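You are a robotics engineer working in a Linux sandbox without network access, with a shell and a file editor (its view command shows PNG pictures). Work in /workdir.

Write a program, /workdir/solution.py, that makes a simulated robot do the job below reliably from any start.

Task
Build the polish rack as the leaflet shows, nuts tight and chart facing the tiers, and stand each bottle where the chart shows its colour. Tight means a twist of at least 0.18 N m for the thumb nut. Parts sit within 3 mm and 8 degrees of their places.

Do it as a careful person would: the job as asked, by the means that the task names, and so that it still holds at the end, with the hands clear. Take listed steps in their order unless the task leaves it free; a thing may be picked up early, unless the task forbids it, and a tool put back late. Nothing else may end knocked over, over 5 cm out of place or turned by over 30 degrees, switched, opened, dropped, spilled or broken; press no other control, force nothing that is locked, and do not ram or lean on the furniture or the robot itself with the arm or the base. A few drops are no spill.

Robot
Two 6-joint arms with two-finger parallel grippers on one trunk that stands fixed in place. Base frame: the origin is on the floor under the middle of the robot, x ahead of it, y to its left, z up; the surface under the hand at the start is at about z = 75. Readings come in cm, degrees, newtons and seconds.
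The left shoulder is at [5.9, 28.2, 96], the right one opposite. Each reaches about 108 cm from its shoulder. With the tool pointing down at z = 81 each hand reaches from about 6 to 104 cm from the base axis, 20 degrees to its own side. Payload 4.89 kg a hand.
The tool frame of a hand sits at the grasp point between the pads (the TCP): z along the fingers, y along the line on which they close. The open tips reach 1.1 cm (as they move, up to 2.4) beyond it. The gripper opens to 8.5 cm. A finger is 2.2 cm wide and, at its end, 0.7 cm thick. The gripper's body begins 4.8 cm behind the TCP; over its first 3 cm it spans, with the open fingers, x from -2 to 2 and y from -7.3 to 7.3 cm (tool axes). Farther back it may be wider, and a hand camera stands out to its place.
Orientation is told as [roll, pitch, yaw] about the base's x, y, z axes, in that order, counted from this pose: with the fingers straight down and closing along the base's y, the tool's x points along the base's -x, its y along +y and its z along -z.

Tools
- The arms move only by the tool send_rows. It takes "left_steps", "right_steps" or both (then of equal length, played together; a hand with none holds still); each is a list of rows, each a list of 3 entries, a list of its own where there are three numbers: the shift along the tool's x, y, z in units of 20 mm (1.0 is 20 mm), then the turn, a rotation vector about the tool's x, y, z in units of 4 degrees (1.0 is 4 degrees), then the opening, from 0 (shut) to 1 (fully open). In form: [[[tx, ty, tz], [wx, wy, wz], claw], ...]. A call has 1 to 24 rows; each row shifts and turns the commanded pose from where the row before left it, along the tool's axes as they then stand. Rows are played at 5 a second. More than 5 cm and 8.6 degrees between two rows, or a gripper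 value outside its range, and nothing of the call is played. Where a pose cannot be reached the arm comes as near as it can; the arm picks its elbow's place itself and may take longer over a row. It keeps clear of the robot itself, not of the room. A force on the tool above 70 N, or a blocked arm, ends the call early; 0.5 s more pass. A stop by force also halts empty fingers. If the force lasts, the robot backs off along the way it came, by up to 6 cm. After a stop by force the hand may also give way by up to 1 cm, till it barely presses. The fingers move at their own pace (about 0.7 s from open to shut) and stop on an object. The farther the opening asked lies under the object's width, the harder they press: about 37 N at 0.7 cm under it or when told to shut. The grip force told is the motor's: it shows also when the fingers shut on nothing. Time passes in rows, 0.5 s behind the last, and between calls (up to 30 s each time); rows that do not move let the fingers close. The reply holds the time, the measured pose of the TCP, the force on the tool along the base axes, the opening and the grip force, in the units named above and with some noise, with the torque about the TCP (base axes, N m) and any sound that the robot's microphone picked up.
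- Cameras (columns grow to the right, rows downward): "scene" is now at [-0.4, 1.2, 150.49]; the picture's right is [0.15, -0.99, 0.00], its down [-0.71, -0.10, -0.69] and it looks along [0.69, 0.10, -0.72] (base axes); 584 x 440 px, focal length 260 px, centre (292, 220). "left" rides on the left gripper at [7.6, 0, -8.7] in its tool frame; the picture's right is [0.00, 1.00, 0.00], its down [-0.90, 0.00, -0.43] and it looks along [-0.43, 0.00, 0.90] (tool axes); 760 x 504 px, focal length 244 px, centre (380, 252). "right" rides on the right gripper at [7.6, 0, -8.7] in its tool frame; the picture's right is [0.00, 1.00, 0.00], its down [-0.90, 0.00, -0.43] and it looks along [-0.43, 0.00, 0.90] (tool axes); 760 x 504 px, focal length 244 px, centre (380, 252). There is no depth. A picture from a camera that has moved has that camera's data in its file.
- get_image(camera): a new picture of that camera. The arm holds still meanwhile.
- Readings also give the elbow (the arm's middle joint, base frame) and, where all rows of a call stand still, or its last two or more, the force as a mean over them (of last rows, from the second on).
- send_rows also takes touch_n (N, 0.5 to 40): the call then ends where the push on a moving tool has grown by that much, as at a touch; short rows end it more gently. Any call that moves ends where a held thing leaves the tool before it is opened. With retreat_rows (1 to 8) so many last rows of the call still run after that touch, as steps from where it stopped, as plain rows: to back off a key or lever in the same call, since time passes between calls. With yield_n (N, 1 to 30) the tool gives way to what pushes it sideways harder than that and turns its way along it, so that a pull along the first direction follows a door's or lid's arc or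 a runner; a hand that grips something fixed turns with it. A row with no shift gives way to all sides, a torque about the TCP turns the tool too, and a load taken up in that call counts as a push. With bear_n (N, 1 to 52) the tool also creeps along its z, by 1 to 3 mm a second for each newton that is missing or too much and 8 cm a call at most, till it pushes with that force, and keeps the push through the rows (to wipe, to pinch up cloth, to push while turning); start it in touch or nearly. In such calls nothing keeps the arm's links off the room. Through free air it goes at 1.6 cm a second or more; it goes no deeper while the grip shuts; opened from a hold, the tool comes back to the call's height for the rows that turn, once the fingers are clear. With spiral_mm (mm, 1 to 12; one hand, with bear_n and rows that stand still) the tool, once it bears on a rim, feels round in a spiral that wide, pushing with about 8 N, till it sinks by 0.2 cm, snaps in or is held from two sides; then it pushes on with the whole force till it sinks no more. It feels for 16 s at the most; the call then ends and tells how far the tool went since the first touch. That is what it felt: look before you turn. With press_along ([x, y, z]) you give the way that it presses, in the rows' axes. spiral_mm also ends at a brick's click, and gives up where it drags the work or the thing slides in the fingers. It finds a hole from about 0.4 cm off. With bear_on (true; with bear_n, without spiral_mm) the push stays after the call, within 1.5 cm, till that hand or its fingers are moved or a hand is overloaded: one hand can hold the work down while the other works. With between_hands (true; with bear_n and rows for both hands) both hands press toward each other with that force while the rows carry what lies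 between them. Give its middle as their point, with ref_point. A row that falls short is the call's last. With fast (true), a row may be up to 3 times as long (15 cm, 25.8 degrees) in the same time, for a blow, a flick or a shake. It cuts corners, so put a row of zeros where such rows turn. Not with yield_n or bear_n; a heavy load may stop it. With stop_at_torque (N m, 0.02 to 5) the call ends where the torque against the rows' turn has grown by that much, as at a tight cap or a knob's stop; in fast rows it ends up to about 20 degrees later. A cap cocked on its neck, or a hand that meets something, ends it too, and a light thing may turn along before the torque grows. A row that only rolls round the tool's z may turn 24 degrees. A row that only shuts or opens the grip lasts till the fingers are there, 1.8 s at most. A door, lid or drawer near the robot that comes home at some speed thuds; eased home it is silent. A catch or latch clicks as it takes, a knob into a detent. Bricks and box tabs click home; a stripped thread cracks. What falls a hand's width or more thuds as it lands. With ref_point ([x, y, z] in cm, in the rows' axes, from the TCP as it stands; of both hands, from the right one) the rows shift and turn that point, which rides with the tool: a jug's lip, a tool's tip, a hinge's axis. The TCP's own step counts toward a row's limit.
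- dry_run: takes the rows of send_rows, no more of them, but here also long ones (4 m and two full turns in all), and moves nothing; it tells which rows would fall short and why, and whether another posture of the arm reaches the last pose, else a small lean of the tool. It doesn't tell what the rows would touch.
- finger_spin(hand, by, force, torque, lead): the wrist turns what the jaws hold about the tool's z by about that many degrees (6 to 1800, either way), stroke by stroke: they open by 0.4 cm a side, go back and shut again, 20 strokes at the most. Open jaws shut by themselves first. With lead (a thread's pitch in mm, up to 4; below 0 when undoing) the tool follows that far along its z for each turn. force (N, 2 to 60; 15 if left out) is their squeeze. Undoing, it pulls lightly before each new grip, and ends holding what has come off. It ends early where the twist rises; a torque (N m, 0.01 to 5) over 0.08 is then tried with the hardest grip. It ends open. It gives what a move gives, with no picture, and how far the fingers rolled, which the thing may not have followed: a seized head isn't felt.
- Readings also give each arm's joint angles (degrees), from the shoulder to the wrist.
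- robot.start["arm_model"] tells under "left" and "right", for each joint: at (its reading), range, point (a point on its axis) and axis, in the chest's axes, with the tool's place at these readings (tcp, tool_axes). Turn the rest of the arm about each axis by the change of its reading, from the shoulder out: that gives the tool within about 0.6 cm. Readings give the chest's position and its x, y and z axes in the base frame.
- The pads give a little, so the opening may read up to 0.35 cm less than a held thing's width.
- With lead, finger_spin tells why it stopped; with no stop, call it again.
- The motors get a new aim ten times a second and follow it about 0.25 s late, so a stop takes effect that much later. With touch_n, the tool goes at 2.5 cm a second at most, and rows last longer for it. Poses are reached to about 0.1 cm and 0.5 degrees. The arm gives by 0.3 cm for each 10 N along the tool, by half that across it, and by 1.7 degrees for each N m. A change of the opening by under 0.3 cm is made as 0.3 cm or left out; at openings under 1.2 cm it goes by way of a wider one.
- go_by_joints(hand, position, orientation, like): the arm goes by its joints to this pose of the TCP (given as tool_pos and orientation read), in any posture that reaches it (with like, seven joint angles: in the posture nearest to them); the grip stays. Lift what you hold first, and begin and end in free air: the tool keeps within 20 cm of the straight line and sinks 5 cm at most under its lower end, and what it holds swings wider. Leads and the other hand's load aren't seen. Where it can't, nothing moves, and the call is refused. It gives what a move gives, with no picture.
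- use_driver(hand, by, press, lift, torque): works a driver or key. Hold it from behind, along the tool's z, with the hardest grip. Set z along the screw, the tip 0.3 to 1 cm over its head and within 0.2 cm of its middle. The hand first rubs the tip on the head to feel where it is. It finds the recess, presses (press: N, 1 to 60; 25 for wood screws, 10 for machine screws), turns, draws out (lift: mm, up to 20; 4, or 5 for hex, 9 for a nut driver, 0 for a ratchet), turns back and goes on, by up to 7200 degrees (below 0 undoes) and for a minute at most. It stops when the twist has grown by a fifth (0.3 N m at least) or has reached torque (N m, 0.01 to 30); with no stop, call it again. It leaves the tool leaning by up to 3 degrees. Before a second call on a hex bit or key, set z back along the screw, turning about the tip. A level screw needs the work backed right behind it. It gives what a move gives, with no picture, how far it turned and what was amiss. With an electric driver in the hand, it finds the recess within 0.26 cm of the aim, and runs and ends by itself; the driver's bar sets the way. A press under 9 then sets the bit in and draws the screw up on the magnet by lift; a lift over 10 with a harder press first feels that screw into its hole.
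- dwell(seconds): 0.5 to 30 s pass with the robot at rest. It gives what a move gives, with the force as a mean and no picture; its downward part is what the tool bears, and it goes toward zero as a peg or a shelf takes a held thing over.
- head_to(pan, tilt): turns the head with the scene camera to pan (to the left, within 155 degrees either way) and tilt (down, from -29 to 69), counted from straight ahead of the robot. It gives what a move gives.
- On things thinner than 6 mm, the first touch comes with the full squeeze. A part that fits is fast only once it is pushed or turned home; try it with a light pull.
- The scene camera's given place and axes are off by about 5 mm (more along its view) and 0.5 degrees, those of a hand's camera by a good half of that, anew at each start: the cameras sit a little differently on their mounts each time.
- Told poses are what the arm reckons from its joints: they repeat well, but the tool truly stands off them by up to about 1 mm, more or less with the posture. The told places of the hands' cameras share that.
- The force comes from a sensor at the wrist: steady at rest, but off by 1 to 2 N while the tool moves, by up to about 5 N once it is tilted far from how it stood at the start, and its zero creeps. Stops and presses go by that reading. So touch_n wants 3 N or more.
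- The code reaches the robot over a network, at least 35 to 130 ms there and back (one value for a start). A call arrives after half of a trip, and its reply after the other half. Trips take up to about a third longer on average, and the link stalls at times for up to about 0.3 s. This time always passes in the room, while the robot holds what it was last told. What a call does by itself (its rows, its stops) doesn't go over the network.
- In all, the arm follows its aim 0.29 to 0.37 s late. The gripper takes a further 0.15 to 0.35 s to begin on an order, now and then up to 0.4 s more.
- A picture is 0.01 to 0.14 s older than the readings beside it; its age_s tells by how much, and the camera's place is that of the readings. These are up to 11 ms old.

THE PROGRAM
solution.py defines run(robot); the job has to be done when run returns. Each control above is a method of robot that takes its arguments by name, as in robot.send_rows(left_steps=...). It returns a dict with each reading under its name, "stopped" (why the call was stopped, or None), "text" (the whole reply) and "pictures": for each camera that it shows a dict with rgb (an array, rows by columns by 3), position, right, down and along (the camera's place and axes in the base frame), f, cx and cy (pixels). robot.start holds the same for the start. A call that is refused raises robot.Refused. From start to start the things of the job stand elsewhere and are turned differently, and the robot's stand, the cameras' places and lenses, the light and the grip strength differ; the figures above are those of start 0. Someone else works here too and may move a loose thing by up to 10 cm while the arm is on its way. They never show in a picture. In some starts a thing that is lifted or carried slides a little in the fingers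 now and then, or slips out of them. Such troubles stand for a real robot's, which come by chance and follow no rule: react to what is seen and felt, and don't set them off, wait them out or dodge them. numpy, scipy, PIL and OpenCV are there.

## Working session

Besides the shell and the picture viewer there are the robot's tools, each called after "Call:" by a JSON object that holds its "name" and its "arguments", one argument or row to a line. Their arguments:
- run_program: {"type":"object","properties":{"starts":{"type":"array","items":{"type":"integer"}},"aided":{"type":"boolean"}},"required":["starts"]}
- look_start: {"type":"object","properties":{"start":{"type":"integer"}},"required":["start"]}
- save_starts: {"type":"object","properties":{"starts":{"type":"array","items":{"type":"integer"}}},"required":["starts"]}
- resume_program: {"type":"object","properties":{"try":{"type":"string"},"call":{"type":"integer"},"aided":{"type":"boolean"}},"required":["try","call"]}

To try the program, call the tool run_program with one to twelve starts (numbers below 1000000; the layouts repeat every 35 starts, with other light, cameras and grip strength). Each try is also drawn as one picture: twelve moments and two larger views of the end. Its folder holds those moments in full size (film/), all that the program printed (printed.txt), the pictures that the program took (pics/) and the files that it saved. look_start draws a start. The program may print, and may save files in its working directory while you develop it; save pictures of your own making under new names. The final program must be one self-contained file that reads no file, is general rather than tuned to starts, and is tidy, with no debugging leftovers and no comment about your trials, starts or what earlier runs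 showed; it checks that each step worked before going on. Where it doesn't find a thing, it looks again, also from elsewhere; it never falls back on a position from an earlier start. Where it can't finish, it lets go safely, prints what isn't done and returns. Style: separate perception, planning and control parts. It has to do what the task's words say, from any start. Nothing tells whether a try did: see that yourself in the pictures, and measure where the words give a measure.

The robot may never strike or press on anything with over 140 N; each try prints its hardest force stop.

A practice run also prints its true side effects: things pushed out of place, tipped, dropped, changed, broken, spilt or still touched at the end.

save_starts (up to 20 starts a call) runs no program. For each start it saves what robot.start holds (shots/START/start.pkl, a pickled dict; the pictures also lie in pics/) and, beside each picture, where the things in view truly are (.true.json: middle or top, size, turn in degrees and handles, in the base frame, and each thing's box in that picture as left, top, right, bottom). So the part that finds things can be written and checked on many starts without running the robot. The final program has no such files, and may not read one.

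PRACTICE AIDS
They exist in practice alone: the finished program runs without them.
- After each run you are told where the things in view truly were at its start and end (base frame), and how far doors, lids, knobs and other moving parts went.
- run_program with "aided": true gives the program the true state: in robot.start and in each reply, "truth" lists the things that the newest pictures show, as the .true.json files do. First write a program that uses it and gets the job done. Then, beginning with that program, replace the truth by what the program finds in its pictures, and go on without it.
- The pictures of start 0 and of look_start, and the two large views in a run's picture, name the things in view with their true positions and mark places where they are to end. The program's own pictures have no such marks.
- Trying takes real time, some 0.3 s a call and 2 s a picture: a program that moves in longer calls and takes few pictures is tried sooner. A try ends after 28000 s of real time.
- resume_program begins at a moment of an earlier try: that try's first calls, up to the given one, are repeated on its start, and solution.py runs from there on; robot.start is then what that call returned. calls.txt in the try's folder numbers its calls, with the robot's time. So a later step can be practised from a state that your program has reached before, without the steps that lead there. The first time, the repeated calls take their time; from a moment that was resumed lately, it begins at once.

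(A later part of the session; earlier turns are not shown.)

```bash
cd /workdir && cat dev/p1_geometry.py dev/p2_models.py
```

```text
"""Builds the polish rack and stands the bottles in it as its colour chart shows.

Lengths are in cm and poses are 4 x 4 matrices. The file has five parts:
geometry and part models, perception, planning, control, and the job itself.
"""
import contextlib
import functools
import itertools
from dataclasses import dataclass, replace

import cv2
import numpy as np
from scipy import ndimage
from scipy.linalg import block_diag
from scipy.optimize import least_squares, linear_sum_assignment
from scipy.spatial import cKDTree
from scipy.spatial.transform import Rotation

# =============================================================================
# Geometry
# =============================================================================

X, Y, Z = np.eye(3)
POINTING_DOWN = np.diag([-1.0, 1.0, -1.0, 1.0])


def unit(vector):
    vector = np.asarray(vector, float)
    return vector / np.maximum(np.linalg.norm(vector, axis=-1, keepdims=True), 1e-9)


def shift(x=0.0, y=0.0, z=0.0):
    pose = np.eye(4)
    pose[:3, 3] = x, y, z
    return pose


def turn(axis, degrees):
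    pose = np.eye(4)
    pose[:3, :3] = Rotation.from_rotvec(unit(axis) * np.radians(degrees)).as_matrix()
    return pose


def pose_from_axes(position, x, y, z):
    pose = shift(*position)
    pose[:3, :3] = Rotation.from_matrix(np.column_stack([x, y, z])).as_matrix()
    return pose


def pose_along(position, z, x_hint):
    """A pose with the given z axis, whose x axis lies as near to the hint as it can."""
    z = unit(z)
    y = unit(np.cross(z, x_hint))
    return pose_from_axes(position, np.cross(y, z), y, z)


def level_pose(position, yaw):
    return shift(*position) @ turn(Z, yaw)


def pose_from_step(step):
    """A pose from three shifts and a rotation vector in radians."""
    pose = shift(*step[:3])
    pose[:3, :3] = Rotation.from_rotvec(step[3:]).as_matrix()
    return pose


def step_between(first, second):
    """The shift and rotation vector that lead from one pose to another, in the axes of the first."""
    change = inverse(first) @ second
    return np.r_[change[:3, 3], Rotation.from_matrix(change[:3, :3]).as_rotvec()]


def inverse(pose):
    result = np.eye(4)
    result[:3, :3] = pose[:3, :3].T
    result[:3, 3] = -pose[:3, :3].T @ pose[:3, 3]
    return result


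def transform(pose, points):
    return np.asarray(points, float) @ pose[:3, :3].T + pose[:3, 3]


def place_of(pose):
    return pose[:3, 3].copy()


def yaw_of(pose):
    return float(np.degrees(np.arctan2(pose[1, 0], pose[0, 0])))


def angle_between(first, second):
    return float(np.degrees(np.arccos(np.clip(unit(first) @ unit(second), -1, 1))))


def tilt_of(pose):
    return angle_between(pose[:3, 2], Z)


def distance(first, second):
    return float(np.linalg.norm(first[:3, 3] - second[:3, 3]))


def turn_between(first, second):
    return float(np.degrees(np.linalg.norm(step_between(first, second)[3:])))


def heading(yaw):
    return np.array([np.cos(np.radians(yaw)), np.sin(np.radians(yaw)), 0.0])


def wrapped(degrees):
    return (degrees + 180.0) % 360.0 - 180.0


def raised(pose, height):
    return shift(z=height) @ pose


# =============================================================================
# Models of the parts and of the hand
# =============================================================================
# In every part's own axes x runs to the back of the rack, y along its width, z up.

class Edges:
    """Points along the edges by which something shows in a picture."""

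    SPACING = 0.3

    def __init__(self):
        self.edges = np.zeros((0, 7, 3))

    def add_edge(self, points, tangents, face, other_face=None, brighter=False):
        """A face is (vector across it, its normal); `brighter` says the first face outshines its neighbour."""
        other_face = other_face or (np.zeros(3), np.zeros(3))
        columns = [points, tangents, *face, *other_face, np.full(3, float(brighter))]
        rows = np.stack([np.broadcast_to(column, np.shape(points)) for column in columns], axis=1)
        self.edges = np.concatenate([self.edges, rows])

    def add_line(self, start, end, face, other_face=None, brighter=False):
        start, end = np.array(start, float), np.array(end, float)
        count = max(2, round(np.linalg.norm(end - start) / self.SPACING + 0.01))
        shares = (np.arange(count)[:, None] + 1) / (count + 1)
        self.add_edge(start + shares * (end - start), unit(end - start), face, other_face, brighter)

    def add_circle(self, centre, radius, count, normal=Z, brighter=True):
        first = unit(np.cross(Y, normal))
        angles = np.linspace(0, 2 * np.pi, count, endpoint=False)[:, None]
        outward = np.cos(angles) * first + np.sin(angles) * np.cross(normal, first)
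        self.add_edge(centre + radius * outward, np.cross(normal, outward), (outward * 9, normal), brighter=brighter)

    def add_rim(self, corners, wall=None, brighter=False):
        """The rim of a level face, anticlockwise seen from above; clockwise, it is the rim of a slot."""
        corners = np.array(corners, float)
        for start, end in zip(corners, np.roll(corners, -1, axis=0)):
            inward = np.cross(Z, unit(end - start))
            wall_face = (-Z * wall, -inward) if wall else None
            self.add_line(start, end, (inward * 2, Z), wall_face, brighter)

    def add_plate(self, outline, thickness_axis):
        """A plate with the given outline on its middle plane, anticlockwise seen from where the axis points."""
        outline = np.array(outline, float)
        half = np.array(thickness_axis) / 2
        normal = unit(half)
        for before, start, end in zip(np.roll(outline, 1, axis=0), outline, np.roll(outline, -1, axis=0)):
            inward = np.cross(normal, unit(end - start))
            for sign in (1, -1):
                self.add_line(start + sign * half, end + sign * half, (inward * 1.5, sign * normal), (-2 * sign * half, -inward))
            self.add_line(start - half, start + half, (end - start, -inward),
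                          (before - start, -np.cross(normal, unit(start - before))))


class Shape(Edges):
    """The edges and solids of a part, and core points that show its materials.

    The edges of its underside count only where it has fallen over.
    """

    def __init__(self, name, materials=(), core=()):
        super().__init__()
        self.name = name
        self.materials = materials
        self.core = np.array(core, float)
        self.underside = Edges()
        self.boxes = []
        self.lathes = []
        self.sockets = []

    def add_box(self, low, high):
        self.boxes.append((np.array(low, float), np.array(high, float)))

    def add_lathe(self, x, y, profile):
        """An upright turned solid; the profile lists (height, radius)."""
        self.lathes.append((np.array([x, y, 0.0]), np.array(profile, float)))

    def add_holed_bar(self, half, height, hole_radius, count):
        """A level bar with a hole near each end."""
        self.add_box((-half[0], -half[1], 0), (*half, height))
        self.add_rim(rectangle(*half, height), wall=height, brighter=True)
        self.underside.add_plate(rectangle(*half, height / 2), Z * height)
        for y in (-HALF_SPAN, HALF_SPAN):
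            self.add_circle(np.array([0, y, height]), hole_radius, count)
            self.underside.add_circle(y * Y, hole_radius, count, normal=-Z)


def rectangle(half_x, half_y, z, y=0.0):
    return [(-half_x, y - half_y, z), (half_x, y - half_y, z), (half_x, y + half_y, z), (-half_x, y + half_y, z)]


def ring_points(radius, z, count):
    angles = np.linspace(0, 2 * np.pi, count, endpoint=False)
    return np.column_stack([radius * np.cos(angles), radius * np.sin(angles), np.full(count, z)])


TABLE_Z = 75.0
TRAY_Z = 75.9
TRAY_HALF = (10.35, 14.9)
HOLDER_Z = 77.5
HOLDER_HALF = (6.8, 1.3)
HALF_SPAN = 8.3
BASE_HALF = (8.8, 11.0)
BASE_HEIGHT = 1.6
SLOT_HALF = (6.05, 0.65)
SIDE_THICKNESS = 1.2
TONGUE_HALF, TONGUE_DEPTH = 6.0, 1.2
SIDE_HALF = 8.2
STEP_FRONTS = (-8.2, -3.6, 1.0, 5.6)
STEP_HEIGHTS = (1.5, 4.7, 7.9, 12.9)
PEG_XS = (-6.0, -1.4, 3.2)
PEG_RADIUS, PEG_HEIGHT = 0.4, 1.4
STUD_X, STUD_RADIUS, STUD_TOP = 6.9, 0.25, 15.1
TIER_HALF = (2.1, 9.5)
TIER_HEIGHT = 2.0
TIER_HOLE_RADIUS = 0.45
SOCKET_YS = (4.6, 0.0, -4.6)
SOCKET_RADIUS, SOCKET_DEPTH = 1.47, 1.4
BAR_HALF = (1.3, 9.5)
BAR_HEIGHT = 0.8
BAR_HOLE_RADIUS = 0.33
PANEL_HALF = (0.3, 4.1)
CHART_HEIGHT = 10.5
DOT_YS = (2.6, 0.0, -2.6)
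DOT_HEIGHTS = (3.4, 5.5, 7.6)
DOT_RADIUS = 0.9
NUT_RADIUS, NUT_HEIGHT, NUT_HOLE_RADIUS = 1.28, 1.9, 0.29
COLLAR_RADIUS, COLLAR_HEIGHT = 0.75, 0.7
THREAD_PITCH = 0.08
NUT_ON_STUD = 1.3
BODY_PROFILE = ((0.0, 1.2), (0.2, 1.38), (3.35, 1.38), (3.72, 1.23), (4.0, 0.82))
CAP_PROFILE = ((4.2, 0.85), (7.17, 0.77))
BOTTLE_HEIGHT, BOTTLE_RADIUS, CAP_RADIUS = 7.2, 1.4, 0.82


def base_shape():
    """Its origin is the middle of the top face."""
    shape = Shape("base", ("wood", "brass"), list(itertools.product((-7, 0, 7), (-10, -5, 0, 5, 10), [0])))
    shape.add_box((-BASE_HALF[0], -BASE_HALF[1], -BASE_HEIGHT), (*BASE_HALF, 0))
    shape.add_rim(rectangle(*BASE_HALF, 0), wall=BASE_HEIGHT)
    for y in (-HALF_SPAN, HALF_SPAN):
        shape.add_rim(rectangle(*SLOT_HALF, 0, y)[::-1], brighter=True)
    return shape


def side_shape():
    """Its origin is the middle of the tongue's root."""
    shape = Shape("side", ("wood", "brass"), [(x, 0, z) for x, top in ((-2.5, 4), (2, 7), (4.5, 7), (6.9, 12))
                                              for z in (4, 7, 9.5, 12) if z <= top])
    half = SIDE_THICKNESS / 2
    outline = [(-SIDE_HALF, 0, 0), (SIDE_HALF, 0, 0)]
    backs = (*STEP_FRONTS[1:], SIDE_HALF)
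    for front, back, height in list(zip(STEP_FRONTS, backs, STEP_HEIGHTS))[::-1]:
        outline += [(back, 0, height), (front, 0, height)]
        shape.add_box((front, -half, 0), (SIDE_HALF, half, height))
    shape.add_plate(outline, -Y * SIDE_THICKNESS)
    shape.add_box((-TONGUE_HALF, -half, -TONGUE_DEPTH), (TONGUE_HALF, half, 0.1))
    for sign in (1, -1):
        shape.underside.add_line((-TONGUE_HALF, sign * half, -TONGUE_DEPTH), (TONGUE_HALF, sign * half, -TONGUE_DEPTH),
                                 (Z * TONGUE_DEPTH, sign * Y), (-sign * Y * SIDE_THICKNESS, -Z))
    for x, z in zip(PEG_XS, STEP_HEIGHTS):
        shape.add_lathe(x, 0, [(z, PEG_RADIUS), (z + PEG_HEIGHT - 0.4, PEG_RADIUS), (z + PEG_HEIGHT, 0.22)])
    shape.add_box((STUD_X - STUD_RADIUS, -STUD_RADIUS, 0), (STUD_X + STUD_RADIUS, STUD_RADIUS, STUD_TOP))
    return shape


def tier_shape():
    """Its origin is the middle of the underside."""
    shape = Shape("tier", ("white", "glare"), list(itertools.product((-1.2, 1.2), (-8.5, -7, -2.3, 2.3, 7, 8.5), [1.8])))
    shape.add_holed_bar(TIER_HALF, TIER_HEIGHT, TIER_HOLE_RADIUS, 24)
    for y in SOCKET_YS:
        shape.add_circle(np.array([0, y, TIER_HEIGHT]), SOCKET_RADIUS, 36)
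        shape.sockets.append(np.array([0, y, TIER_HEIGHT - SOCKET_DEPTH]))
    return shape


def chart_shape():
    """Its origin is the middle of the bar's underside; the print faces along -x."""
    shape = Shape("chart", ("white", "glare"), list(itertools.product((-0.6, 0.6), (-9, -7, -5.5, 5.5, 7, 9), [0.7])))
    shape.add_holed_bar(BAR_HALF, BAR_HEIGHT, BAR_HOLE_RADIUS, 28)
    shape.add_box((-PANEL_HALF[0], -PANEL_HALF[1], 0), (*PANEL_HALF, CHART_HEIGHT))
    half = PANEL_HALF[1]
    shape.add_plate([(0, -half, 0.1), (0, half, 0.1), (0, half, CHART_HEIGHT), (0, -half, CHART_HEIGHT)],
                    X * 2 * PANEL_HALF[0])
    for y, z in itertools.product(DOT_YS, DOT_HEIGHTS):
        shape.add_circle(np.array([-PANEL_HALF[0], y, z]), DOT_RADIUS, 16, normal=-X, brighter=False)
    return shape


def nut_shape():
    shape = Shape("nut", ("brass", "yellow", "wood", "glare"), ring_points(0.8, 1.3, 8))
    shape.add_lathe(0, 0, [(0, COLLAR_RADIUS), (COLLAR_HEIGHT, COLLAR_RADIUS)])
    shape.add_lathe(0, 0, [(COLLAR_HEIGHT, NUT_RADIUS), (NUT_HEIGHT, NUT_RADIUS)])
    shape.add_circle(Z * NUT_HEIGHT, NUT_HOLE_RADIUS, 32)
    for z, radius in ((0, NUT_HOLE_RADIUS), (0, COLLAR_RADIUS), (COLLAR_HEIGHT, NUT_RADIUS)):
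        shape.underside.add_circle(z * Z, radius, 24, normal=-Z, brighter=False)
    return shape


def bottle_shape():
    shape = Shape("bottle", core=[(0, 0, z) for z in (0.7, 1.5, 2.5, 3.3, 4.6, 5.2, 5.9, 6.6)])
    shape.add_lathe(0, 0, BODY_PROFILE)
    shape.add_lathe(0, 0, CAP_PROFILE)
    return shape


def block_shape(name, half, height):
    """A plain block; its origin is the middle of the top face."""
    shape = Shape(name)
    shape.add_box((-half[0], -half[1], -height), (*half, 0))
    return shape


def leaflet_shape():
    """The leaflet on its stand, with a margin; its origin is the middle of its foot."""
    shape = Shape("leaflet")
    shape.add_box((0, -25, 0), (4, 25, 31))
    return shape


def lamp_shape():
    """The room that the nail lamp takes beside the leaflet, with a margin; its origin is the leaflet's."""
    shape = Shape("lamp")
    shape.add_box((-6, -52, 0), (24, -20.5, 11))
    return shape


BASE, SIDE, TIER, CHART = base_shape(), side_shape(), tier_shape(), chart_shape()
NUT, BOTTLE = nut_shape(), bottle_shape()
TRAY, HOLDER = block_shape("tray", TRAY_HALF, TRAY_Z - TABLE_Z), block_shape("holder", HOLDER_HALF, HOLDER_Z - TRAY_Z)
LEAFLET, LAMP = leaflet_shape(), lamp_shape()
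FIXTURES = TRAY, HOLDER, LEAFLET, LAMP
ROUND = NUT, BOTTLE

# The ways in which a part can lie when it has fallen over.
CHART_SLOPE = 95.5
FALLS = {SIDE: [turn(X, 90), turn(X, -90)], TIER: [turn(Y, 90), turn(Y, 180)],
         CHART: [turn(Y, CHART_SLOPE), turn(Y, -CHART_SLOPE)], NUT: [turn(Y, 90), turn(Y, 180)]}

FULL_OPENING = 8.5
CAMERA_IN_TOOL = pose_from_axes((7.63, 0, -8.76), Y, (-0.903, 0, -0.43), (-0.43, 0, 0.903))


def tip_reach(opening):
    """How far the finger tips stand beyond the TCP."""
    link = 5.7
    return 2.4 - 0.93 * (link - np.sqrt(link ** 2 - (opening / 2 - 0.5) ** 2))


def finger_blocks(opening):
    """The fingers and the palm as blocks; each is two rectangles (half x, inner y, outer y, z) in tool axes."""
    gap, tip, share = opening / 2, tip_reach(opening), opening / FULL_OPENING
    elbow_y, elbow_z = 6.4 + 1.4 * share - 0.9 * share ** 2, -6.4 - 2.7 * share
    one_side = [
        ((1.1, gap, gap + 0.72, tip), (1.1, gap, gap + 0.72, tip - 3.75)),
        ((0.8, gap, gap + 1.35, tip - 0.6), (0.8, gap, gap + 1.35, tip - 4.2)),
        ((1.5, gap + 0.15, gap + 1.5, tip - 3.9), (1.5, gap + 0.15, gap + 3.1, tip - 4.9)),
        ((1.8, gap + 0.1, gap + 1.6, tip - 4.6), (1.95, 0.6, 2.2, -8.0)),
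        ((1.6, gap + 1.8, gap + 3.2, tip - 4.9), (1.6, elbow_y - 1.6, elbow_y, elbow_z)),
        ((1.6, 3.0, elbow_y, elbow_z + 1.0), (1.6, 3.0, elbow_y, elbow_z - 0.6)),
        ((1.9, 0.0, 2.2, -4.8), (2.0, 0.0, 4.1, -7.8)),
        ((2.0, 0.0, 4.1, -7.8), (2.2, 0.0, 3.8, -10.3)),
    ]
    return [np.array([[(sx * half_x, sign * y, z) for sx in (-1, 1) for y in (inner, outer)]
                      for half_x, inner, outer, z in block])
            for block in one_side for sign in (1, -1)]


def block_points(block, spacing):
    """Points along the edges of a block that is given as two rectangles."""
    corners = np.reshape(block, (8, 3))
    points = []
    for first, second in itertools.combinations(range(8), 2):
        if first ^ second in (1, 2, 4):
            count = int(np.linalg.norm(corners[first] - corners[second]) / spacing) + 2
            points.append(np.linspace(corners[first], corners[second], count))
    return np.concatenate(points)


def box_points(low, high, spacing):
    return block_points(list(itertools.product(*zip(low, high))), spacing)


@functools.cache
def hand_points(opening):
    """Points on the hand's surface, in tool axes."""
    blocks = finger_blocks(opening)
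    return np.concatenate([
        *(block_points(block, 0.6) for block in blocks[:4]),
        *(block_points(block, 1.2) for block in blocks[4:]),
        *(ring_points(3.8, -z, 16) for z in (10.3, 12.5, 15, 18, 21)),
        box_points((-5.5, -1.5, -12.3), (-2.9, 1.5, -8.3), 1.2),
        box_points((6.3, -1.5, -11.7), (9.9, 1.5, -8.1), 1.2)])


@functools.cache
def surface_points(shape):
    """Points on a part's surface, in its own axes."""
    boxes = [box_points(low, high, 1.2) for low, high in shape.boxes]
    rings = [centre + ring_points(radius, z, 8) for centre, profile in shape.lathes for z, radius in profile]
    return np.concatenate(boxes + rings)


def gap_to(item, points):
    """The least distance from the points to the item; below zero where one lies inside."""
    local = transform(inverse(item.pose), points)
    gaps = [np.abs(local - (low + high) / 2) - (high - low) / 2 for low, high in item.shape.boxes]
    for centre, profile in item.shape.lathes:
        radial = np.linalg.norm((local - centre)[:, :2], axis=1)
        for (bottom, lower), (top, upper) in zip(profile, profile[1:]):
            gaps.append(np.column_stack([radial - max(lower, upper),
                                         np.abs(local[:, 2] - (bottom + top) / 2) - (top - bottom) / 2]))
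    least = np.min([np.linalg.norm(np.maximum(gap, 0), axis=1) + np.minimum(gap.max(axis=1), 0) for gap in gaps], axis=0)
    for floor in item.shape.sockets:
        offset = local - floor
        least = np.maximum(least, np.minimum(SOCKET_RADIUS - np.linalg.norm(offset[:, :2], axis=1), offset[:, 2]))
    return float(least.min())


@functools.cache
def bounding_ball(shape):
    points = surface_points(shape)
    middle = (points.min(axis=0) + points.max(axis=0)) / 2
    return middle, float(np.linalg.norm(points - middle, axis=1).max())


def at_rest(shape, turned):
    """The pose of a part, turned so, that has its lowest point at height zero and its middle over the origin."""
    x, y, _ = transform(turned, bounding_ball(shape)[0])
    return shift(-x, -y, -transform(turned, surface_points(shape))[:, 2].min()) @ turned


def clearance(points, obstacles, enough=3.0):
    """The least gap between the points and the obstacles; it is not told beyond what is enough."""
    least = enough
    for item in obstacles:
        middle, radius = bounding_ball(item.shape)
        near = points[((points - transform(item.pose, middle)) ** 2).sum(axis=1) < (radius + max(least, 0)) ** 2]
        if len(near):
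            least = min(least, gap_to(item, near))
    return least
```

```bash
cd /workdir && cat dev/p3_fit.py
```

```text
# =============================================================================
# Perception: pictures, and fitting a part's edges to them
# =============================================================================

@dataclass(eq=False)
class Item:
    """A part and where it is; once it is built in, its seat is its pose in the base's axes."""
    shape: Shape
    pose: np.ndarray
    colour: str = ""
    support: float = 0.0
    seat: np.ndarray | None = None

    @property
    def place(self):
        return place_of(self.pose)

    @property
    def middle(self):
        return transform(self.pose, bounding_ball(self.shape)[0])

    @property
    def points(self):
        return transform(self.pose, surface_points(self.shape))

    @property
    def materials(self):
        return self.shape.materials or (self.colour,)

    def __str__(self):
        return f"{self.colour} {self.shape.name}".strip()


class Mount:
    """How far a camera truly sits from its stated place, in its own axes, and the tone in which it shows the table."""

    def __init__(self):
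        self.error = np.eye(4)
        self.table_tone = np.array([0.08, -0.18, 5.35])


# Tones are logarithms of red / green, blue / green and brightness, counted from the table's tone.
PAINTS = {
    "red": (0.89, 0.12, -0.27), "orange": (0.54, -0.62, -0.1), "yellow": (0.1, -0.93, -0.07),
    "green": (-0.54, -0.45, -0.47), "teal": (-0.85, 0.11, -0.45), "blue": (-0.27, 0.74, -0.44),
    "purple": (0.34, 0.75, -0.58), "pink": (0.38, 0.32, -0.03), "black": (0.02, 0.07, -1.3)}
SURFACES = [
    ("white", (-0.05, 0.11, 0.08)), ("white", (-0.05, 0.12, -0.32)), ("table", (0.0, 0.0, 0.0)),
    ("table", (0.05, -0.06, -0.14)), ("table", (0.05, -0.09, -0.58)), ("wood", (0.17, -0.25, -0.14)),
    ("wood", (0.25, -0.37, -0.39)), ("wood", (0.24, -0.31, -0.84)), ("wood", (0.22, -0.17, -1.14)),
    ("brass", (0.18, -0.65, -0.4)), ("brass", (0.18, -0.5, -0.94)), ("other", (0.21, 0.08, -0.09)),
    ("other", (0.64, 0.37, -0.44))]
BASE_TONE = (0.167, -0.266, -0.105)
TONE_WEIGHTS = np.array([1, 1, 0.3])
GLOSS = np.array([-0.02, 0.08, -0.04])
MATERIALS = [*PAINTS, *dict(SURFACES), "glare"]


def tone_of(log_rgb):
    return np.stack([log_rgb[..., 0] - log_rgb[..., 1], log_rgb[..., 2] - log_rgb[..., 1], log_rgb.max(axis=-1)], axis=-1)


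@functools.cache
def material_table():
    """The material that lies nearest to each tone, on a grid of 0.04 from -2 up."""
    glossy = [(name, 0.7 * np.array(tone) + 0.3 * GLOSS) for name, tone in PAINTS.items()]
    names, tones = zip(*PAINTS.items(), *glossy, *SURFACES)
    grid = np.moveaxis(np.indices((100, 100, 100)), 0, -1) * 0.04 - 1.98
    nearest = cKDTree(np.array(tones) * TONE_WEIGHTS).query(grid * TONE_WEIGHTS)[1]
    return np.array([MATERIALS.index(name) for name in names], np.uint8)[nearest]


class View:
    """A picture with its camera; for a hand's camera, also with what the fingers hide."""

    def __init__(self, picture, mount, tool=None, opening=FULL_OPENING):
        self.rgb = np.asarray(picture["rgb"], np.float32)
        self.log_rgb = np.log(self.rgb + 12)
        self.mount = mount
        self.stated = pose_from_axes(picture["position"], picture["right"], picture["down"], picture["along"])
        self.focal = picture["f"]
        self.centre = np.array([picture["cx"], picture["cy"]]) - 0.5
        self.tool = tool
        self.open = np.zeros(self.rgb.shape[:2], np.uint8)
        self.open[3:-3, 3:-3] = 1
        if tool is not None:
            for block in finger_blocks(opening):
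                self.hide(transform(tool, block.reshape(-1, 3)))

    @property
    def camera(self):
        return self.stated @ self.mount.error

    @property
    def eye(self):
        return place_of(self.camera)

    def materials(self):
        """Each pixel's number in MATERIALS."""
        tones = tone_of(cv2.GaussianBlur(self.log_rgb, None, 0.7)) - self.mount.table_tone
        cells = np.clip((tones + 2) / 0.04, 0, 99).astype(int)
        numbers = material_table()[cells[..., 0], cells[..., 1], cells[..., 2]]
        numbers[(self.rgb[..., :2].min(axis=-1) > 228) & (self.rgb[..., 2] > 150)] = MATERIALS.index("glare")
        return numbers

    def forget_materials(self):
        vars(self).pop("materials", None)

    def project(self, points):
        """Pixels and depths of points."""
        local = transform(inverse(self.camera), points)
        depth = local[..., 2]
        return self.centre + self.focal * local[..., :2] / np.maximum(depth, 0.5)[..., None], depth

    def rays(self, pixels):
        slopes = (np.asarray(pixels, float) - self.centre) / self.focal
        return unit(np.concatenate([slopes, np.ones_like(slopes[..., :1])], axis=-1) @ self.camera[:3, :3].T)

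    def hide(self, points):
        hull = cv2.convexHull(np.round(self.project(points)[0]).astype(np.int32))
        cv2.fillConvexPoly(self.open, hull, 0)
        cv2.polylines(self.open, [hull], True, 0, 5)

    @staticmethod
    def sample(pixels, image, interpolation=cv2.INTER_LINEAR):
        flat = np.asarray(pixels, np.float32).reshape(-1, 2)
        padded = np.zeros((len(flat) // 512 + 1, 512, 2), np.float32)
        padded.reshape(-1, 2)[:len(flat)] = flat
        values = cv2.remap(image, padded, None, interpolation, borderMode=cv2.BORDER_CONSTANT)
        return values.reshape(-1, *image.shape[2:])[:len(flat)].reshape(*np.shape(pixels)[:-1], *image.shape[2:])

    def shows(self, points):
        pixels, depth = self.project(points)
        return (self.sample(pixels, self.open, cv2.INTER_NEAREST) > 0) & (depth > 1)


def hidden_by(item, eye, points, margin):
    """Which points the item's solids, grown by the margin, hide from the eye."""
    into_item = inverse(item.pose)
    start = transform(into_item, eye)
    span = transform(into_item, points) - start
    span[np.abs(span) < 1e-9] = 1e-9
    hidden = np.zeros(len(points), bool)
    for low, high in item.shape.boxes:
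        first, second = (low - margin - start) / span, (high + margin - start) / span
        enter, leave = np.minimum(first, second).max(axis=1), np.maximum(first, second).min(axis=1)
        hidden |= (enter < leave) & (enter < 1) & (leave > 0)
    for centre, profile in item.shape.lathes:
        offset = (start - centre)[:2]
        closest = -(span[:, :2] @ offset) / (span[:, :2] ** 2).sum(axis=1)
        for (bottom, lower), (top, upper) in zip(profile, profile[1:]):
            first, second = (bottom - start[2]) / span[:, 2], (top + min(margin, 0) - start[2]) / span[:, 2]
            enter, leave = np.maximum(np.minimum(first, second), 0), np.minimum(np.maximum(first, second), 1)
            miss = np.linalg.norm(offset + span[:, :2] * np.clip(closest, enter, leave)[:, None], axis=1)
            hidden |= (enter < leave) & (miss < min(lower, upper) + margin)
    return hidden


def lathe_outline(centre, profile, eye):
    """Edge rows for the outline of a turned solid as the eye sees it."""
    toward = (eye - centre) * (1, 1, 0)
    reach = max(np.linalg.norm(toward), 1e-6)
    front, across = toward / reach, np.cross(Z, toward / reach)
    rows = []
    for (bottom, lower), (top, upper) in zip(profile, profile[1:]):
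        slope = (upper - lower) / (top - bottom)
        for share in np.arange(0.5, (count := max(1, round((top - bottom) / 0.22)))) / count:
            z, radius = bottom + share * (top - bottom), lower + share * (upper - lower)
            cosine = (radius + slope * (eye[2] - z)) / reach
            for sign in (1, -1) if abs(cosine) < 0.9 else ():
                outward = cosine * front + sign * np.sqrt(1 - cosine ** 2) * across
                rows.append((centre + radius * outward + z * Z, unit(Z + slope * outward), -outward))
    for (z, radius), whole in ((profile[0], False), (profile[-1], eye[2] > profile[-1, 0])):
        for angle in np.linspace(0, 2 * np.pi, int(10 + 20 * radius), endpoint=False) if radius > 0.5 else ():
            outward = np.cos(angle) * front + np.sin(angle) * across
            facing = np.cos(angle) * reach > radius
            if whole or facing == ((z == profile[0, 0]) == (eye[2] > z)):
                rows.append((centre + radius * outward + z * Z, np.cross(Z, outward), -outward))
    edges = np.zeros((len(rows), 7, 3))
    edges[:, :3] = np.reshape(rows, (-1, 3, 3))
    return edges


def edge_rows(item, eye):
    """All edges of the item for an eye that is given in the item's axes."""
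    shape = item.shape
    underside = [shape.underside.edges] if tilt_of(item.pose) > 45 else []
    return np.concatenate([shape.edges, *underside, *(lathe_outline(*lathe, eye) for lathe in shape.lathes)])


def visible_edges(view, item, blockers=()):
    """The item's edge points that the view can show: their numbers, places, picture normals and known contrast."""
    eye = transform(inverse(item.pose), view.eye)
    edges = edge_rows(item, eye)
    points = transform(item.pose, edges[:, 0])
    pixels, _ = view.project(points)

    def picture_step(vectors):
        return (view.project(points + 0.01 * vectors @ item.pose[:3, :3].T)[0] - pixels) * 100

    along = picture_step(edges[:, 1])
    normals = unit(along[:, ::-1] * (1, -1))
    widths = [(picture_step(edges[:, column]) * normals).sum(axis=1) for column in (2, 4)]
    normals *= np.where(widths[0] < 0, -1, 1)[:, None]
    facing = [((eye - edges[:, 0]) * edges[:, column]).sum(axis=1) > 0 for column in (3, 5)]
    usable = view.shows(points) & (facing[0] | facing[1] | ~edges[:, 3].any(axis=1))
    usable &= np.linalg.norm(along, axis=1) > 1.5
    for seen, width in zip(facing, widths):
        usable &= ~(seen & (np.abs(width) < 3.5) & (np.abs(width) > 0.4))
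    usable &= ~hidden_by(item, view.eye, points, -0.06)
    for other in blockers:
        if other is not item:
            usable &= ~hidden_by(other, view.eye, points, 0.08)
    numbers = np.flatnonzero(usable)
    return numbers, points[numbers], normals[numbers], (edges[numbers, 6, 0] > 0) & facing[0][numbers]


def search_edges(view, pixels, normals, rising, reach):
    """Offset along each normal to the best edge within reach, and that edge's strength."""
    offsets = np.arange(-reach - 3, reach + 3.1, 0.5)
    lines = pixels[:, None] + offsets[None, :, None] * normals[:, None]
    sideways = normals[:, None, ::-1] * (1, -1)
    profile = sum(view.sample(lines + k * sideways, view.rgb, cv2.INTER_CUBIC) for k in (-0.8, 0, 0.8)) / 3
    slope = ndimage.gaussian_filter1d(profile.reshape(*lines.shape[:2], -1), 1.6, axis=1, order=1, mode="nearest") * 2
    strength = np.sqrt((slope ** 2).mean(axis=2))
    peak = np.zeros(strength.shape, bool)
    peak[:, 1:-1] = (strength[:, 1:-1] >= strength[:, :-2]) & (strength[:, 1:-1] > strength[:, 2:])
    peak &= (np.abs(offsets) <= reach) & (~rising[:, None] | (slope.sum(axis=2) > 0))
    peak &= view.sample(lines, view.open, cv2.INTER_NEAREST) > 0
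    merit = peak * strength * np.exp(-(offsets / reach) ** 2)
    rows, best = np.arange(len(pixels)), np.clip(merit.argmax(axis=1), 1, len(offsets) - 2)
    before, at, after = (strength[rows, best + k] for k in (-1, 0, 1))
    fraction = np.clip(0.5 * (before - after) / np.minimum(before - 2 * at + after, -1e-6), -1, 1)
    return offsets[best] + 0.5 * fraction, at * (merit.max(axis=1) > 0)


def freedom(x=1e3, y=1e3, z=1e3, roll=1e3, pitch=1e3, yaw=1e3):
    """The stiffness that lets a fit move a part about so far (cm, degrees) along and about its own axes."""
    return np.diag(1 / np.array([x, y, z, *np.radians([roll, pitch, yaw])]) ** 2)


def freedom_about(frame, stiffness):
    """The same for a freedom that is meant along and about the axes of a frame, given in the part's axes."""
    rotation = frame[:3, :3].T
    change = np.block([[rotation, rotation @ np.cross(place_of(frame), np.eye(3))], [np.zeros((3, 3)), rotation]])
    return change.T @ stiffness @ change


FREE = freedom()
FLAT = freedom(z=0.004, roll=0.01, pitch=0.01)
LEVEL = freedom(roll=0.01, pitch=0.01)
MOUNT_FREEDOM = freedom(0.1, 0.1, 0.1, 0.2, 0.2, 0.2)
COARSE_TO_FINE = (9, 9, 6, 4, 3, 2, 2, 2)
FINE = (4, 3, 2, 2, 2)


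def fit(items, views, freedoms, reaches=COARSE_TO_FINE, blockers=(), mount=None):
    """Moves the items (and the camera mount, if given) till their edges lie on those in the views.

    Each item's support becomes the share of its visible edges that were found.
    """
    anchors = [item.pose.copy() for item in items]
    size = 6 * len(items) + 6
    stiffness = block_diag(*freedoms, MOUNT_FREEDOM)
    for reach in reaches:
        normal_matrix, gradient = stiffness.copy(), np.zeros(size)
        gradient[:-6] = np.concatenate([step_between(item.pose, anchor) for item, anchor in zip(items, anchors)])
        gradient[-6:] = step_between(mount.error, np.eye(4)) if mount else 0
        gradient = stiffness @ gradient
        for index, item in enumerate(items):
            found = total = 0
            columns = np.r_[6 * index:6 * index + 6, size - 6:size]
            for view in views:
                _, points, normals, rising = visible_edges(view, item, [*items, *blockers])
                if len(points) < 6:
                    continue
                offsets, strength = search_edges(view, view.project(points)[0], normals, rising, reach)
                found += np.sum((strength > 2.5) & (np.abs(offsets) < 1.0))
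                total += len(points)
                weights = np.clip((strength - 1.5) / 10, 0, 1) / (1 + (offsets / (0.2 * reach)) ** 2)
                slopes = edge_slopes(view, item, points, normals)
                slopes[:, 6:] *= view.mount is mount
                normal_matrix[np.ix_(columns, columns)] += slopes.T @ (slopes * weights[:, None])
                gradient[columns] += slopes.T @ (weights * offsets)
            item.support = found / max(total, 30)
        steps = np.linalg.solve(normal_matrix, gradient).reshape(-1, 6)
        for item, step in zip(items, steps):
            item.pose = item.pose @ pose_from_step(step)
        if mount:
            mount.error = mount.error @ pose_from_step(steps[-1])


def edge_slopes(view, item, points, normals):
    """Pixels that each edge point moves along its normal per unit step of the item, and of the camera."""
    local = transform(inverse(view.camera), points)
    in_camera = np.column_stack([normals, -(normals * local[:, :2]).sum(axis=1) / local[:, 2]])
    in_camera *= view.focal / local[:, 2:]
    in_item = in_camera @ view.camera[:3, :3].T @ item.pose[:3, :3]
    lever = transform(inverse(item.pose), points)
    return np.column_stack([in_item, np.cross(lever, in_item), -in_camera, -np.cross(local, in_camera)])
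```

```bash
cd /workdir && sed -n 1,340p dev/p4_find.py
```

```text
# =============================================================================
# Perception: finding the parts
# =============================================================================

class Area:
    """A grid of places on the table; rows run along x and columns along y."""

    def __init__(self, centre, half_x, half_y, step=0.25):
        self.centre, self.half, self.step = np.array(centre[:2], float), np.array([half_x, half_y], float), step
        self.xs, self.ys = (middle + step * np.arange(-int(half / step), int(half / step) + 1)
                            for middle, half in zip(self.centre, self.half))

    def points(self, z):
        return np.stack(np.broadcast_arrays(self.xs[:, None], self.ys[None, :], z), axis=-1).astype(np.float32)

    def samples(self, z):
        return self.points(z)[::4, ::4].reshape(-1, 3)

    def grown(self, margin):
        return Area(self.centre, *(self.half + margin), self.step)


def material_shares(views, points, groups):
    """For each group of materials, the share of the views that show one of them at each point."""
    member = np.array([[name in group for group in groups] for name in MATERIALS], np.float32)
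    total, weight = 0.0, 0.5
    for view in views:
        pixels, depth = view.project(points)
        shown = (view.sample(pixels, view.open, cv2.INTER_NEAREST) > 0) & (depth > 3)
        nearness = shown * np.minimum(1600 / ((points - view.eye) ** 2).sum(axis=-1), 1).astype(np.float32)
        total = total + member[view.sample(pixels, view.materials, cv2.INTER_NEAREST)] * nearness[..., None]
        weight = weight + nearness
    return np.moveaxis(total / weight[..., None], -1, 0)


def edge_field(views, area, z):
    """How strongly the views agree on an edge at each place of a level plane.

    The layers are the brightness slope (2), the direction of level edges as a
    double angle (2), and the evidence of an upright edge (1).
    """
    points = area.points(z)
    total, weight = np.zeros((*points.shape[:2], 5), np.float32), np.full(points.shape[:2], 0.5, np.float32)
    for view in views:
        pixels, depth = view.project(points)
        flat = cv2.GaussianBlur(view.sample(pixels, view.log_rgb), None, 0.8)
        along_x, along_y = (cv2.Sobel(flat, -1, *order, scale=1 / 8) for order in ((0, 1), (1, 0)))
        xx, yy, xy = ((first * second).mean(axis=2) for first, second in
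                      ((along_x, along_x), (along_y, along_y), (along_x, along_y)))
        energy = xx + yy + 0.02 ** 2
        cosine, sine = (xx - yy) / energy, 2 * xy / energy
        offset = points - view.eye.astype(np.float32)
        squared = (offset ** 2).sum(axis=2)
        upright = -((offset[..., 0] ** 2 - offset[..., 1] ** 2) * cosine + 2 * offset[..., 0] * offset[..., 1] * sine)
        layers = [along_x.mean(axis=2) / np.sqrt(energy), along_y.mean(axis=2) / np.sqrt(energy), cosine, sine,
                  upright / (squared - 0.97 * offset[..., 2] ** 2)]
        shown = cv2.erode(view.sample(pixels, view.open, cv2.INTER_NEAREST), np.ones((5, 5))) * (depth > 3)
        sharpness = shown * np.minimum(view.focal * np.abs(offset[..., 2]) / squared / 5, 1) ** 2
        total += np.stack(layers, axis=-1) * sharpness[..., None]
        weight += sharpness
    return cv2.GaussianBlur(total / weight[..., None], None, 1.0)


def edge_template(shape, rest):
    """The edges of a resting part that show from above: places, normals in the plane, and their kind."""
    item, eye = Item(shape, rest), 1000 * Z + 0.1 * X
    edges = edge_rows(item, transform(inverse(rest), eye))
    points, vectors = transform(rest, edges[:, 0]), edges[:, 1:6] @ rest[:3, :3].T
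    upright = np.abs(vectors[:, 0, 2]) > 0.95
    on_top = (vectors[:, 2, 2] > 0.8) | (vectors[:, 4, 2] > 0.8) | ~vectors[:, 2].any(axis=1)
    level = (np.abs(vectors[:, 0, 2]) < 0.6) & on_top & ~hidden_by(item, eye, points + 0.1 * Z, -0.03)
    upright &= np.abs(points[:, 2] % 1.5 - 0.75) < 0.2
    points[upright, 2] = points[upright, 2] // 1.5 * 1.5 + 0.75
    normals = unit(np.cross(Z, vectors[:, 0]))
    normals *= np.where((normals * vectors[:, 1]).sum(axis=1) < 0, -1, 1)[:, None]
    signed = (edges[:, 6, 0] > 0) & (vectors[:, 2, 2] > 0.8)
    keep = level | upright
    return points[keep], normals[keep], signed[keep], upright[keep]


class Planes:
    """What the views show of edges and of a shape's materials on level planes over an area and a margin."""

    def __init__(self, shape, views, area):
        self.shape, self.area = shape, area
        self.margin = int(np.linalg.norm(surface_points(shape), axis=1).max() / area.step) + 2
        wide = area.grown(self.margin * area.step + 1e-6)
        self.edges = functools.cache(lambda z: np.moveaxis(edge_field(views, wide, z), -1, 0).copy())
        self.fill = functools.cache(lambda z: material_shares(views, wide.points(z), [shape.materials])[0])

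    def windows(self, points):
        """For each point, given from a place in the area, its plane and the cells over which it then ranges."""
        cells = np.round(points[:, :2] / self.area.step).astype(int) + self.margin
        levels = np.round(points[:, 2] / (1.2 * self.area.step)) * 1.2 * self.area.step
        return [(z, np.s_[row:row + len(self.area.xs), column:column + len(self.area.ys)])
                for z, (row, column) in zip(levels.tolist(), cells.tolist())]

    def likely_poses(self, rest, yaws, count):
        """The places and turns of a resting part at which most of its edges meet edges in the views."""
        area = self.area
        points, normals, signed, upright = (column[::round(area.step / 0.25)] for column in edge_template(self.shape, rest))
        inside = transform(rest, self.shape.core)
        best = np.full((len(area.xs), len(area.ys)), -1e9, np.float32)
        best_yaw = np.zeros(best.shape)
        for yaw in yaws:
            turned = turn(Z, yaw)
            angles = np.arctan2(normals[:, 1], normals[:, 0]) + np.radians(yaw)
            factors = np.column_stack([signed * np.cos(angles), signed * np.sin(angles),
                                       ~signed * np.cos(2 * angles), ~signed * np.sin(2 * angles), np.zeros(len(angles))])
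            factors[upright] = 0, 0, 0, 0, 2
            score = np.zeros_like(best)
            for (z, window), weights in zip(self.windows(transform(turned, points)), factors.tolist()):
                for layer, weight in enumerate(weights):
                    if abs(weight) > 0.1:
                        cv2.scaleAdd(self.edges(z)[layer][window], weight, score, score)
            score *= (sum(self.fill(z)[window] for z, window in self.windows(transform(turned, inside))) / len(inside)) ** 2
            best_yaw[score > best] = yaw
            best = np.maximum(best, score)
        peaks = np.argwhere(best == ndimage.maximum_filter(best, size=int(2.5 / area.step)))
        peaks = sorted(peaks, key=lambda peak: -best[tuple(peak)])[:count]
        return [(best[row, column] / len(points), level_pose((area.xs[row], area.ys[column], 0), best_yaw[row, column]) @ rest)
                for row, column in peaks]


def balance_colours(views, points, known_tone=(0, 0, 0)):
    """Sets each camera's tone of the table by the commonest tone that it shows at the points, which have a known one."""
    for mount in {view.mount for view in views}:
        tones = tone_of(np.concatenate([view.sample(view.project(points)[0], view.log_rgb)[view.shows(points)]
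                                        for view in views if view.mount is mount]))
        if len(tones) > 50:
            commonest = np.median(tones, axis=0)
            for width in (0.12, 0.08, 0.05, 0.04, 0.03, 0.03, 0.03):
                weights = np.exp(-0.5 * (((tones - commonest) * TONE_WEIGHTS / width) ** 2).sum(axis=1))
                commonest = np.average(tones, axis=0, weights=weights + 1e-12)
            mount.table_tone = commonest - known_tone
    for view in views:
        view.forget_materials()


@functools.cache
def bottle_probes():
    """Points inside a bottle and points around it, about its middle, with their weights."""
    def shell(gap):
        return np.concatenate([ring_points(np.interp(z, *np.transpose(BODY_PROFILE + CAP_PROFILE)) + gap, z, 6)
                               for z in (0.5, 1.7, 2.9, 4.6, 5.6, 6.7)])
    inner = shell(-0.45)
    outer = np.concatenate([shell(0.8), ring_points(0.7, -0.9, 4), ring_points(0.5, BOTTLE_HEIGHT + 0.9, 4)])
    weights = np.r_[np.full(len(inner), 1 / len(inner)), np.full(len(outer), -1 / len(outer))]
    return np.concatenate([inner, outer]) - Z * BOTTLE_HEIGHT / 2, weights


def bottle_in_votes(votes, corner, step, seed):
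    """The bottle pose near the seed that holds most of a colour's votes, and how well it does so."""
    probes, weights = bottle_probes()
    turns = [np.eye(4)] + [turn(heading(yaw), tilt) for tilt in (35, 55, 75, 92) for yaw in range(0, 360, 20)]
    poses = np.array([shift(*(seed + offset)) @ turned
                      for offset in itertools.product((-1.2, 0, 1.2), repeat=3) for turned in turns])
    for size in (0.6, 0.6, 0.4, 0.3, 0.2, 0.2, 0.1, 0.1):
        cells = (poses[:, :3, :3] @ probes.T + poses[:, :3, 3:] - corner[:, None]) / step
        scores = ndimage.map_coordinates(votes, cells.swapaxes(0, 1), order=1) @ weights
        best = poses[scores.argmax()]
        poses = np.array([best @ pose_from_step(size * np.array([*change, 0]) * (1, 1, 1, 0.3, 0.3, 0))
                          for change in itertools.product((-1, 0, 1), repeat=5)])
    return scores.max(), best @ shift(z=-BOTTLE_HEIGHT / 2)


def likely_bottles(colours, views, area):
    """For each colour, the bottle poses that fit its patches in the views best."""
    step = 0.6
    coarse = Area(area.centre, *area.half, step)
    points = np.stack([coarse.points(z) for z in TABLE_Z + step * np.arange(0.5, 32)], axis=2)
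    for shares in material_shares(views, points, [[colour] for colour in colours]):
        votes = shares ** 2
        blobs = ndimage.gaussian_filter(votes, 1.5, mode="constant") - ndimage.uniform_filter(votes, (11, 11, 3))
        peaks = np.argwhere((blobs == ndimage.maximum_filter(blobs, size=7)) & (blobs > 0.04))
        peaks = sorted(peaks, key=lambda peak: -blobs[tuple(peak)])[:8]
        found = [bottle_in_votes(votes, points[0, 0, 0], step, points[tuple(peak)]) for peak in peaks]
        yield sorted(found, key=lambda entry: -entry[0])[:4]


def nearest_views(item, views, count=5):
    core = transform(item.pose, item.shape.core)
    showing = [view for view in views if view.shows(core).mean() > 0.4]
    return sorted(showing, key=lambda view: np.linalg.norm(view.eye - item.middle))[:count]


def material_match(item, views, blockers):
    """The share of the item's core that shows its material; None where too little of it is in view."""
    core = transform(item.pose, item.shape.core)
    wanted = [MATERIALS.index(name) for name in item.materials]
    matches = []
    for view in views:
        seen = view.shows(core)
        for other in blockers:
            if other is not item and other.shape not in FIXTURES:
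                seen &= ~hidden_by(other, view.eye, core, 0.1)
        matches.extend(np.isin(view.sample(view.project(core[seen])[0], view.materials, cv2.INTER_NEAREST), wanted))
    return float(np.mean(matches)) if len(matches) >= len(core) / 2 else None


def lowest_z(item):
    if item.shape in ROUND:
        up = item.pose[2, :3]
        return item.place[2] + min(z * up[2] - radius * np.hypot(*up[:2]) for _, profile in item.shape.lathes for z, radius in profile)
    return item.points[:, 2].min()


def upright_frame(item):
    """The frame, in the item's axes, that has the directions of the base frame."""
    return inverse(item.pose) @ shift(*item.middle)


def resting_heights(item, known):
    """The heights of the surfaces on which the item could be resting; a tray may be anywhere till both are known."""
    floors = [other for other in known if other.shape in (TRAY, BASE)]
    heights = {floor.place[2] for floor in floors if gap_to(floor, [(*item.middle[:2], floor.place[2])]) < 1.0}
    if sum(floor.shape is TRAY for floor in floors) < 2:
        heights.add(TRAY_Z)
    return [TABLE_Z, *heights] + [HOLDER_Z - TONGUE_DEPTH] * (item.shape is SIDE and tilt_of(item.pose) < 45)


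def refine(item, views, blockers):
    """Fits a roughly placed item; it is taken to lie flat on a surface unless the views say otherwise."""
    views, blockers = nearest_views(item, views), [other for other in blockers if other is not item]
    free = Item(item.shape, item.pose)
    if item.shape is not BOTTLE:
        fit([free], views, [freedom_about(upright_frame(item), LEVEL)], (8, 6, 4, 3), blockers)
    fit([free], views, [FREE], (6, 4, 3, 3, 2, 2), blockers)
    item.pose, item.support = free.pose, free.support
    axes = free.pose[:3, :3].T
    if item.shape in ROUND:
        axes = np.array([axes[2], unit(Z - axes[2] * axes[2, 2])])
    up = max([*axes, *-axes], key=lambda direction: direction[2])
    lean = angle_between(up, Z)
    if lean > {NUT: 20, BOTTLE: 14}.get(item.shape, 10):
        return
    level = Item(item.shape, shift(*free.middle) @ turn(np.cross(up, Z), lean) @ shift(*-free.middle) @ free.pose)
    rises = [z - lowest_z(level) for z in resting_heights(level, blockers) if abs(z - lowest_z(level)) < 1.3]
    trials = [(Item(item.shape, raised(level.pose, rise)), FLAT, 0.1 - 0.05 * abs(rise)) for rise in rises]
    if all(abs(rise) > 0.5 for rise in rises):
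        trials.append((level, LEVEL, 0.04))
    for trial, stiffness, favour in trials:
        fit([trial], views, [freedom_about(upright_frame(trial), stiffness)], FINE, blockers)
    rating, best = max(((trial.support + favour, trial) for trial, _, favour in trials), key=lambda entry: entry[0])
    is_level = lean < {NUT: 8, BOTTLE: 2}.get(item.shape, 0)
    if rating + 0.2 * is_level > free.support:
        item.pose, item.support = best.pose, best.support


def overlaps(item, others):
    solid = [other for other in others if other is not item and other.shape not in (HOLDER, LEAFLET, LAMP)]
    return clearance(transform(item.pose, item.shape.core), solid) < 0


def sureness(item, match):
    """A fit's worth from its edges and its material. Highlights change the latter, but only a bottle is told by it."""
    by_edges_alone = 0.0 if item.shape is BOTTLE else min((item.support - 0.6) / 0.3, 1.0)
    return item.support * max(match or 0.0, by_edges_alone)


def credit(item, views, known):
    """How sure it is, from 0 to 1, that the item is where it has been fitted."""
    if item.support < 0.45 or lowest_z(item) < TABLE_Z - 0.7 or overlaps(item, known):
        return 0.0
    if lowest_z(item) > TRAY_Z + 1.2 and clearance(item.points, [other for other in known if other is not item]) > 0.8:
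        return 0.0
    return sureness(item, material_match(item, nearest_views(item, views), known))


def sighting(item, view, known, leeway=0.5):
    """How well, from 0 to 1, one view shows the item just where it is thought to be; None if it is out of view."""
    match = material_match(item, [view], known)
    if match is None or len(visible_edges(view, item, known)[0]) < 20:
        return None
    trial = Item(item.shape, item.pose)
    fit([trial], [view], [freedom(0.1, 0.1, 0.1, 1, 1, 1)], FINE, [other for other in known if other is not item])
    return sureness(trial, match) * (np.linalg.norm(trial.middle - item.middle) < leeway)


HALF_TURN, FULL_TURN = np.arange(0, 180, 3), np.arange(0, 360, 4)
RESTS = {
    BASE: [(shift(z=TABLE_Z + BASE_HEIGHT), HALF_TURN)],
    SIDE: [(shift(z=HOLDER_Z), FULL_TURN)],
    TIER: [(shift(z=z), HALF_TURN) for z in (TRAY_Z, TABLE_Z)],
    CHART: [(shift(z=z), HALF_TURN) for z in (TRAY_Z, TABLE_Z)],
    NUT: [(shift(z=z), [0]) for z in (TRAY_Z, TABLE_Z)],
}
END_OVER_END = shift(z=BOTTLE_HEIGHT - 1) @ turn(X, 180)
LEAST_CREDIT, FAIR_CREDIT, GOOD_CREDIT = 0.25, 0.4, 0.65


def tumbled_rests(shape, area, known):
    """The rests of a part that may have been dropped; in a small area, also aslant and on top of the known parts."""
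    turns, heights = [np.eye(4), *FALLS[shape]], (TABLE_Z, TRAY_Z)
    if area.half.max() < 20:
        near = [item for item in known if item.shape not in FIXTURES and (np.abs(item.middle[:2] - area.centre) < 12).all()]
        heights = np.arange(TABLE_Z, max([HOLDER_Z, *(item.points[:, 2].max() for item in near if item.shape is not BOTTLE)]) + 1, 1.2)
        leans = [turn(axis, angle) for axis in (X, Y) for angle in (-28, -14, 14, 28)] * (shape is not NUT)
        turns += [lean @ turned for lean in leans for turned in turns]
    rests = []
    for turned in turns:
        yaws = [0] if shape is NUT and abs(turned[2, 2]) > 0.9 else range(0, 360, 15 if shape is NUT else 6)
        rests += [(raised(at_rest(shape, turned), z), yaws) for z in heights]
    return rests


def best_guesses(guesses, count, known):
    """The best of the scored items that are clear of the known ones, with no more than four at one place."""
    chosen = []
    for score, item in sorted(guesses, key=lambda guess: -guess[0]):
        rivals = sum(np.linalg.norm(item.middle - other.middle) < 3 for _, other in chosen)
        if score > 0 and len(chosen) < count and rivals < 4 and not overlaps(item, known):
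            chosen.append((score, item))
    return chosen


def find_parts(shape, rests, count, views, area, known, least_credit=LEAST_CREDIT):
    """Up to so many parts of a shape in the area, other than the known ones."""
    planes = Planes(shape, views, area)
    guesses = [(score, Item(shape, pose)) for rest, yaws in rests for score, pose in planes.likely_poses(rest, yaws, count + 5)]
    guesses = best_guesses(guesses, 2 * count + (3 if len(rests) < 3 else 12), known)
    for _, item in guesses:
        refine(item, views, known)
        if shape is CHART:
            face_print(item, views, known)
    found = []
    for _ in range(count):
        rated = [(score, credit(item, views, [*known, *found]), item) for score, item in guesses if item not in found]
        rated = [(np.sqrt(score) * sure, item) for score, sure, item in rated if sure >= least_credit]
        if rated:
            found.append(max(rated, key=lambda entry: entry[0])[1])
    return found


def find_bottles(colours, views, area, known):
    """The bottles of these colours that stand, lean or lie in the area."""
    rivals = [[Item(BOTTLE, pose, colour) for _, pose in poses]
              for colour, poses in zip(colours, likely_bottles(colours, views, area))]
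    found = []
    for candidates in filter(None, rivals):
```

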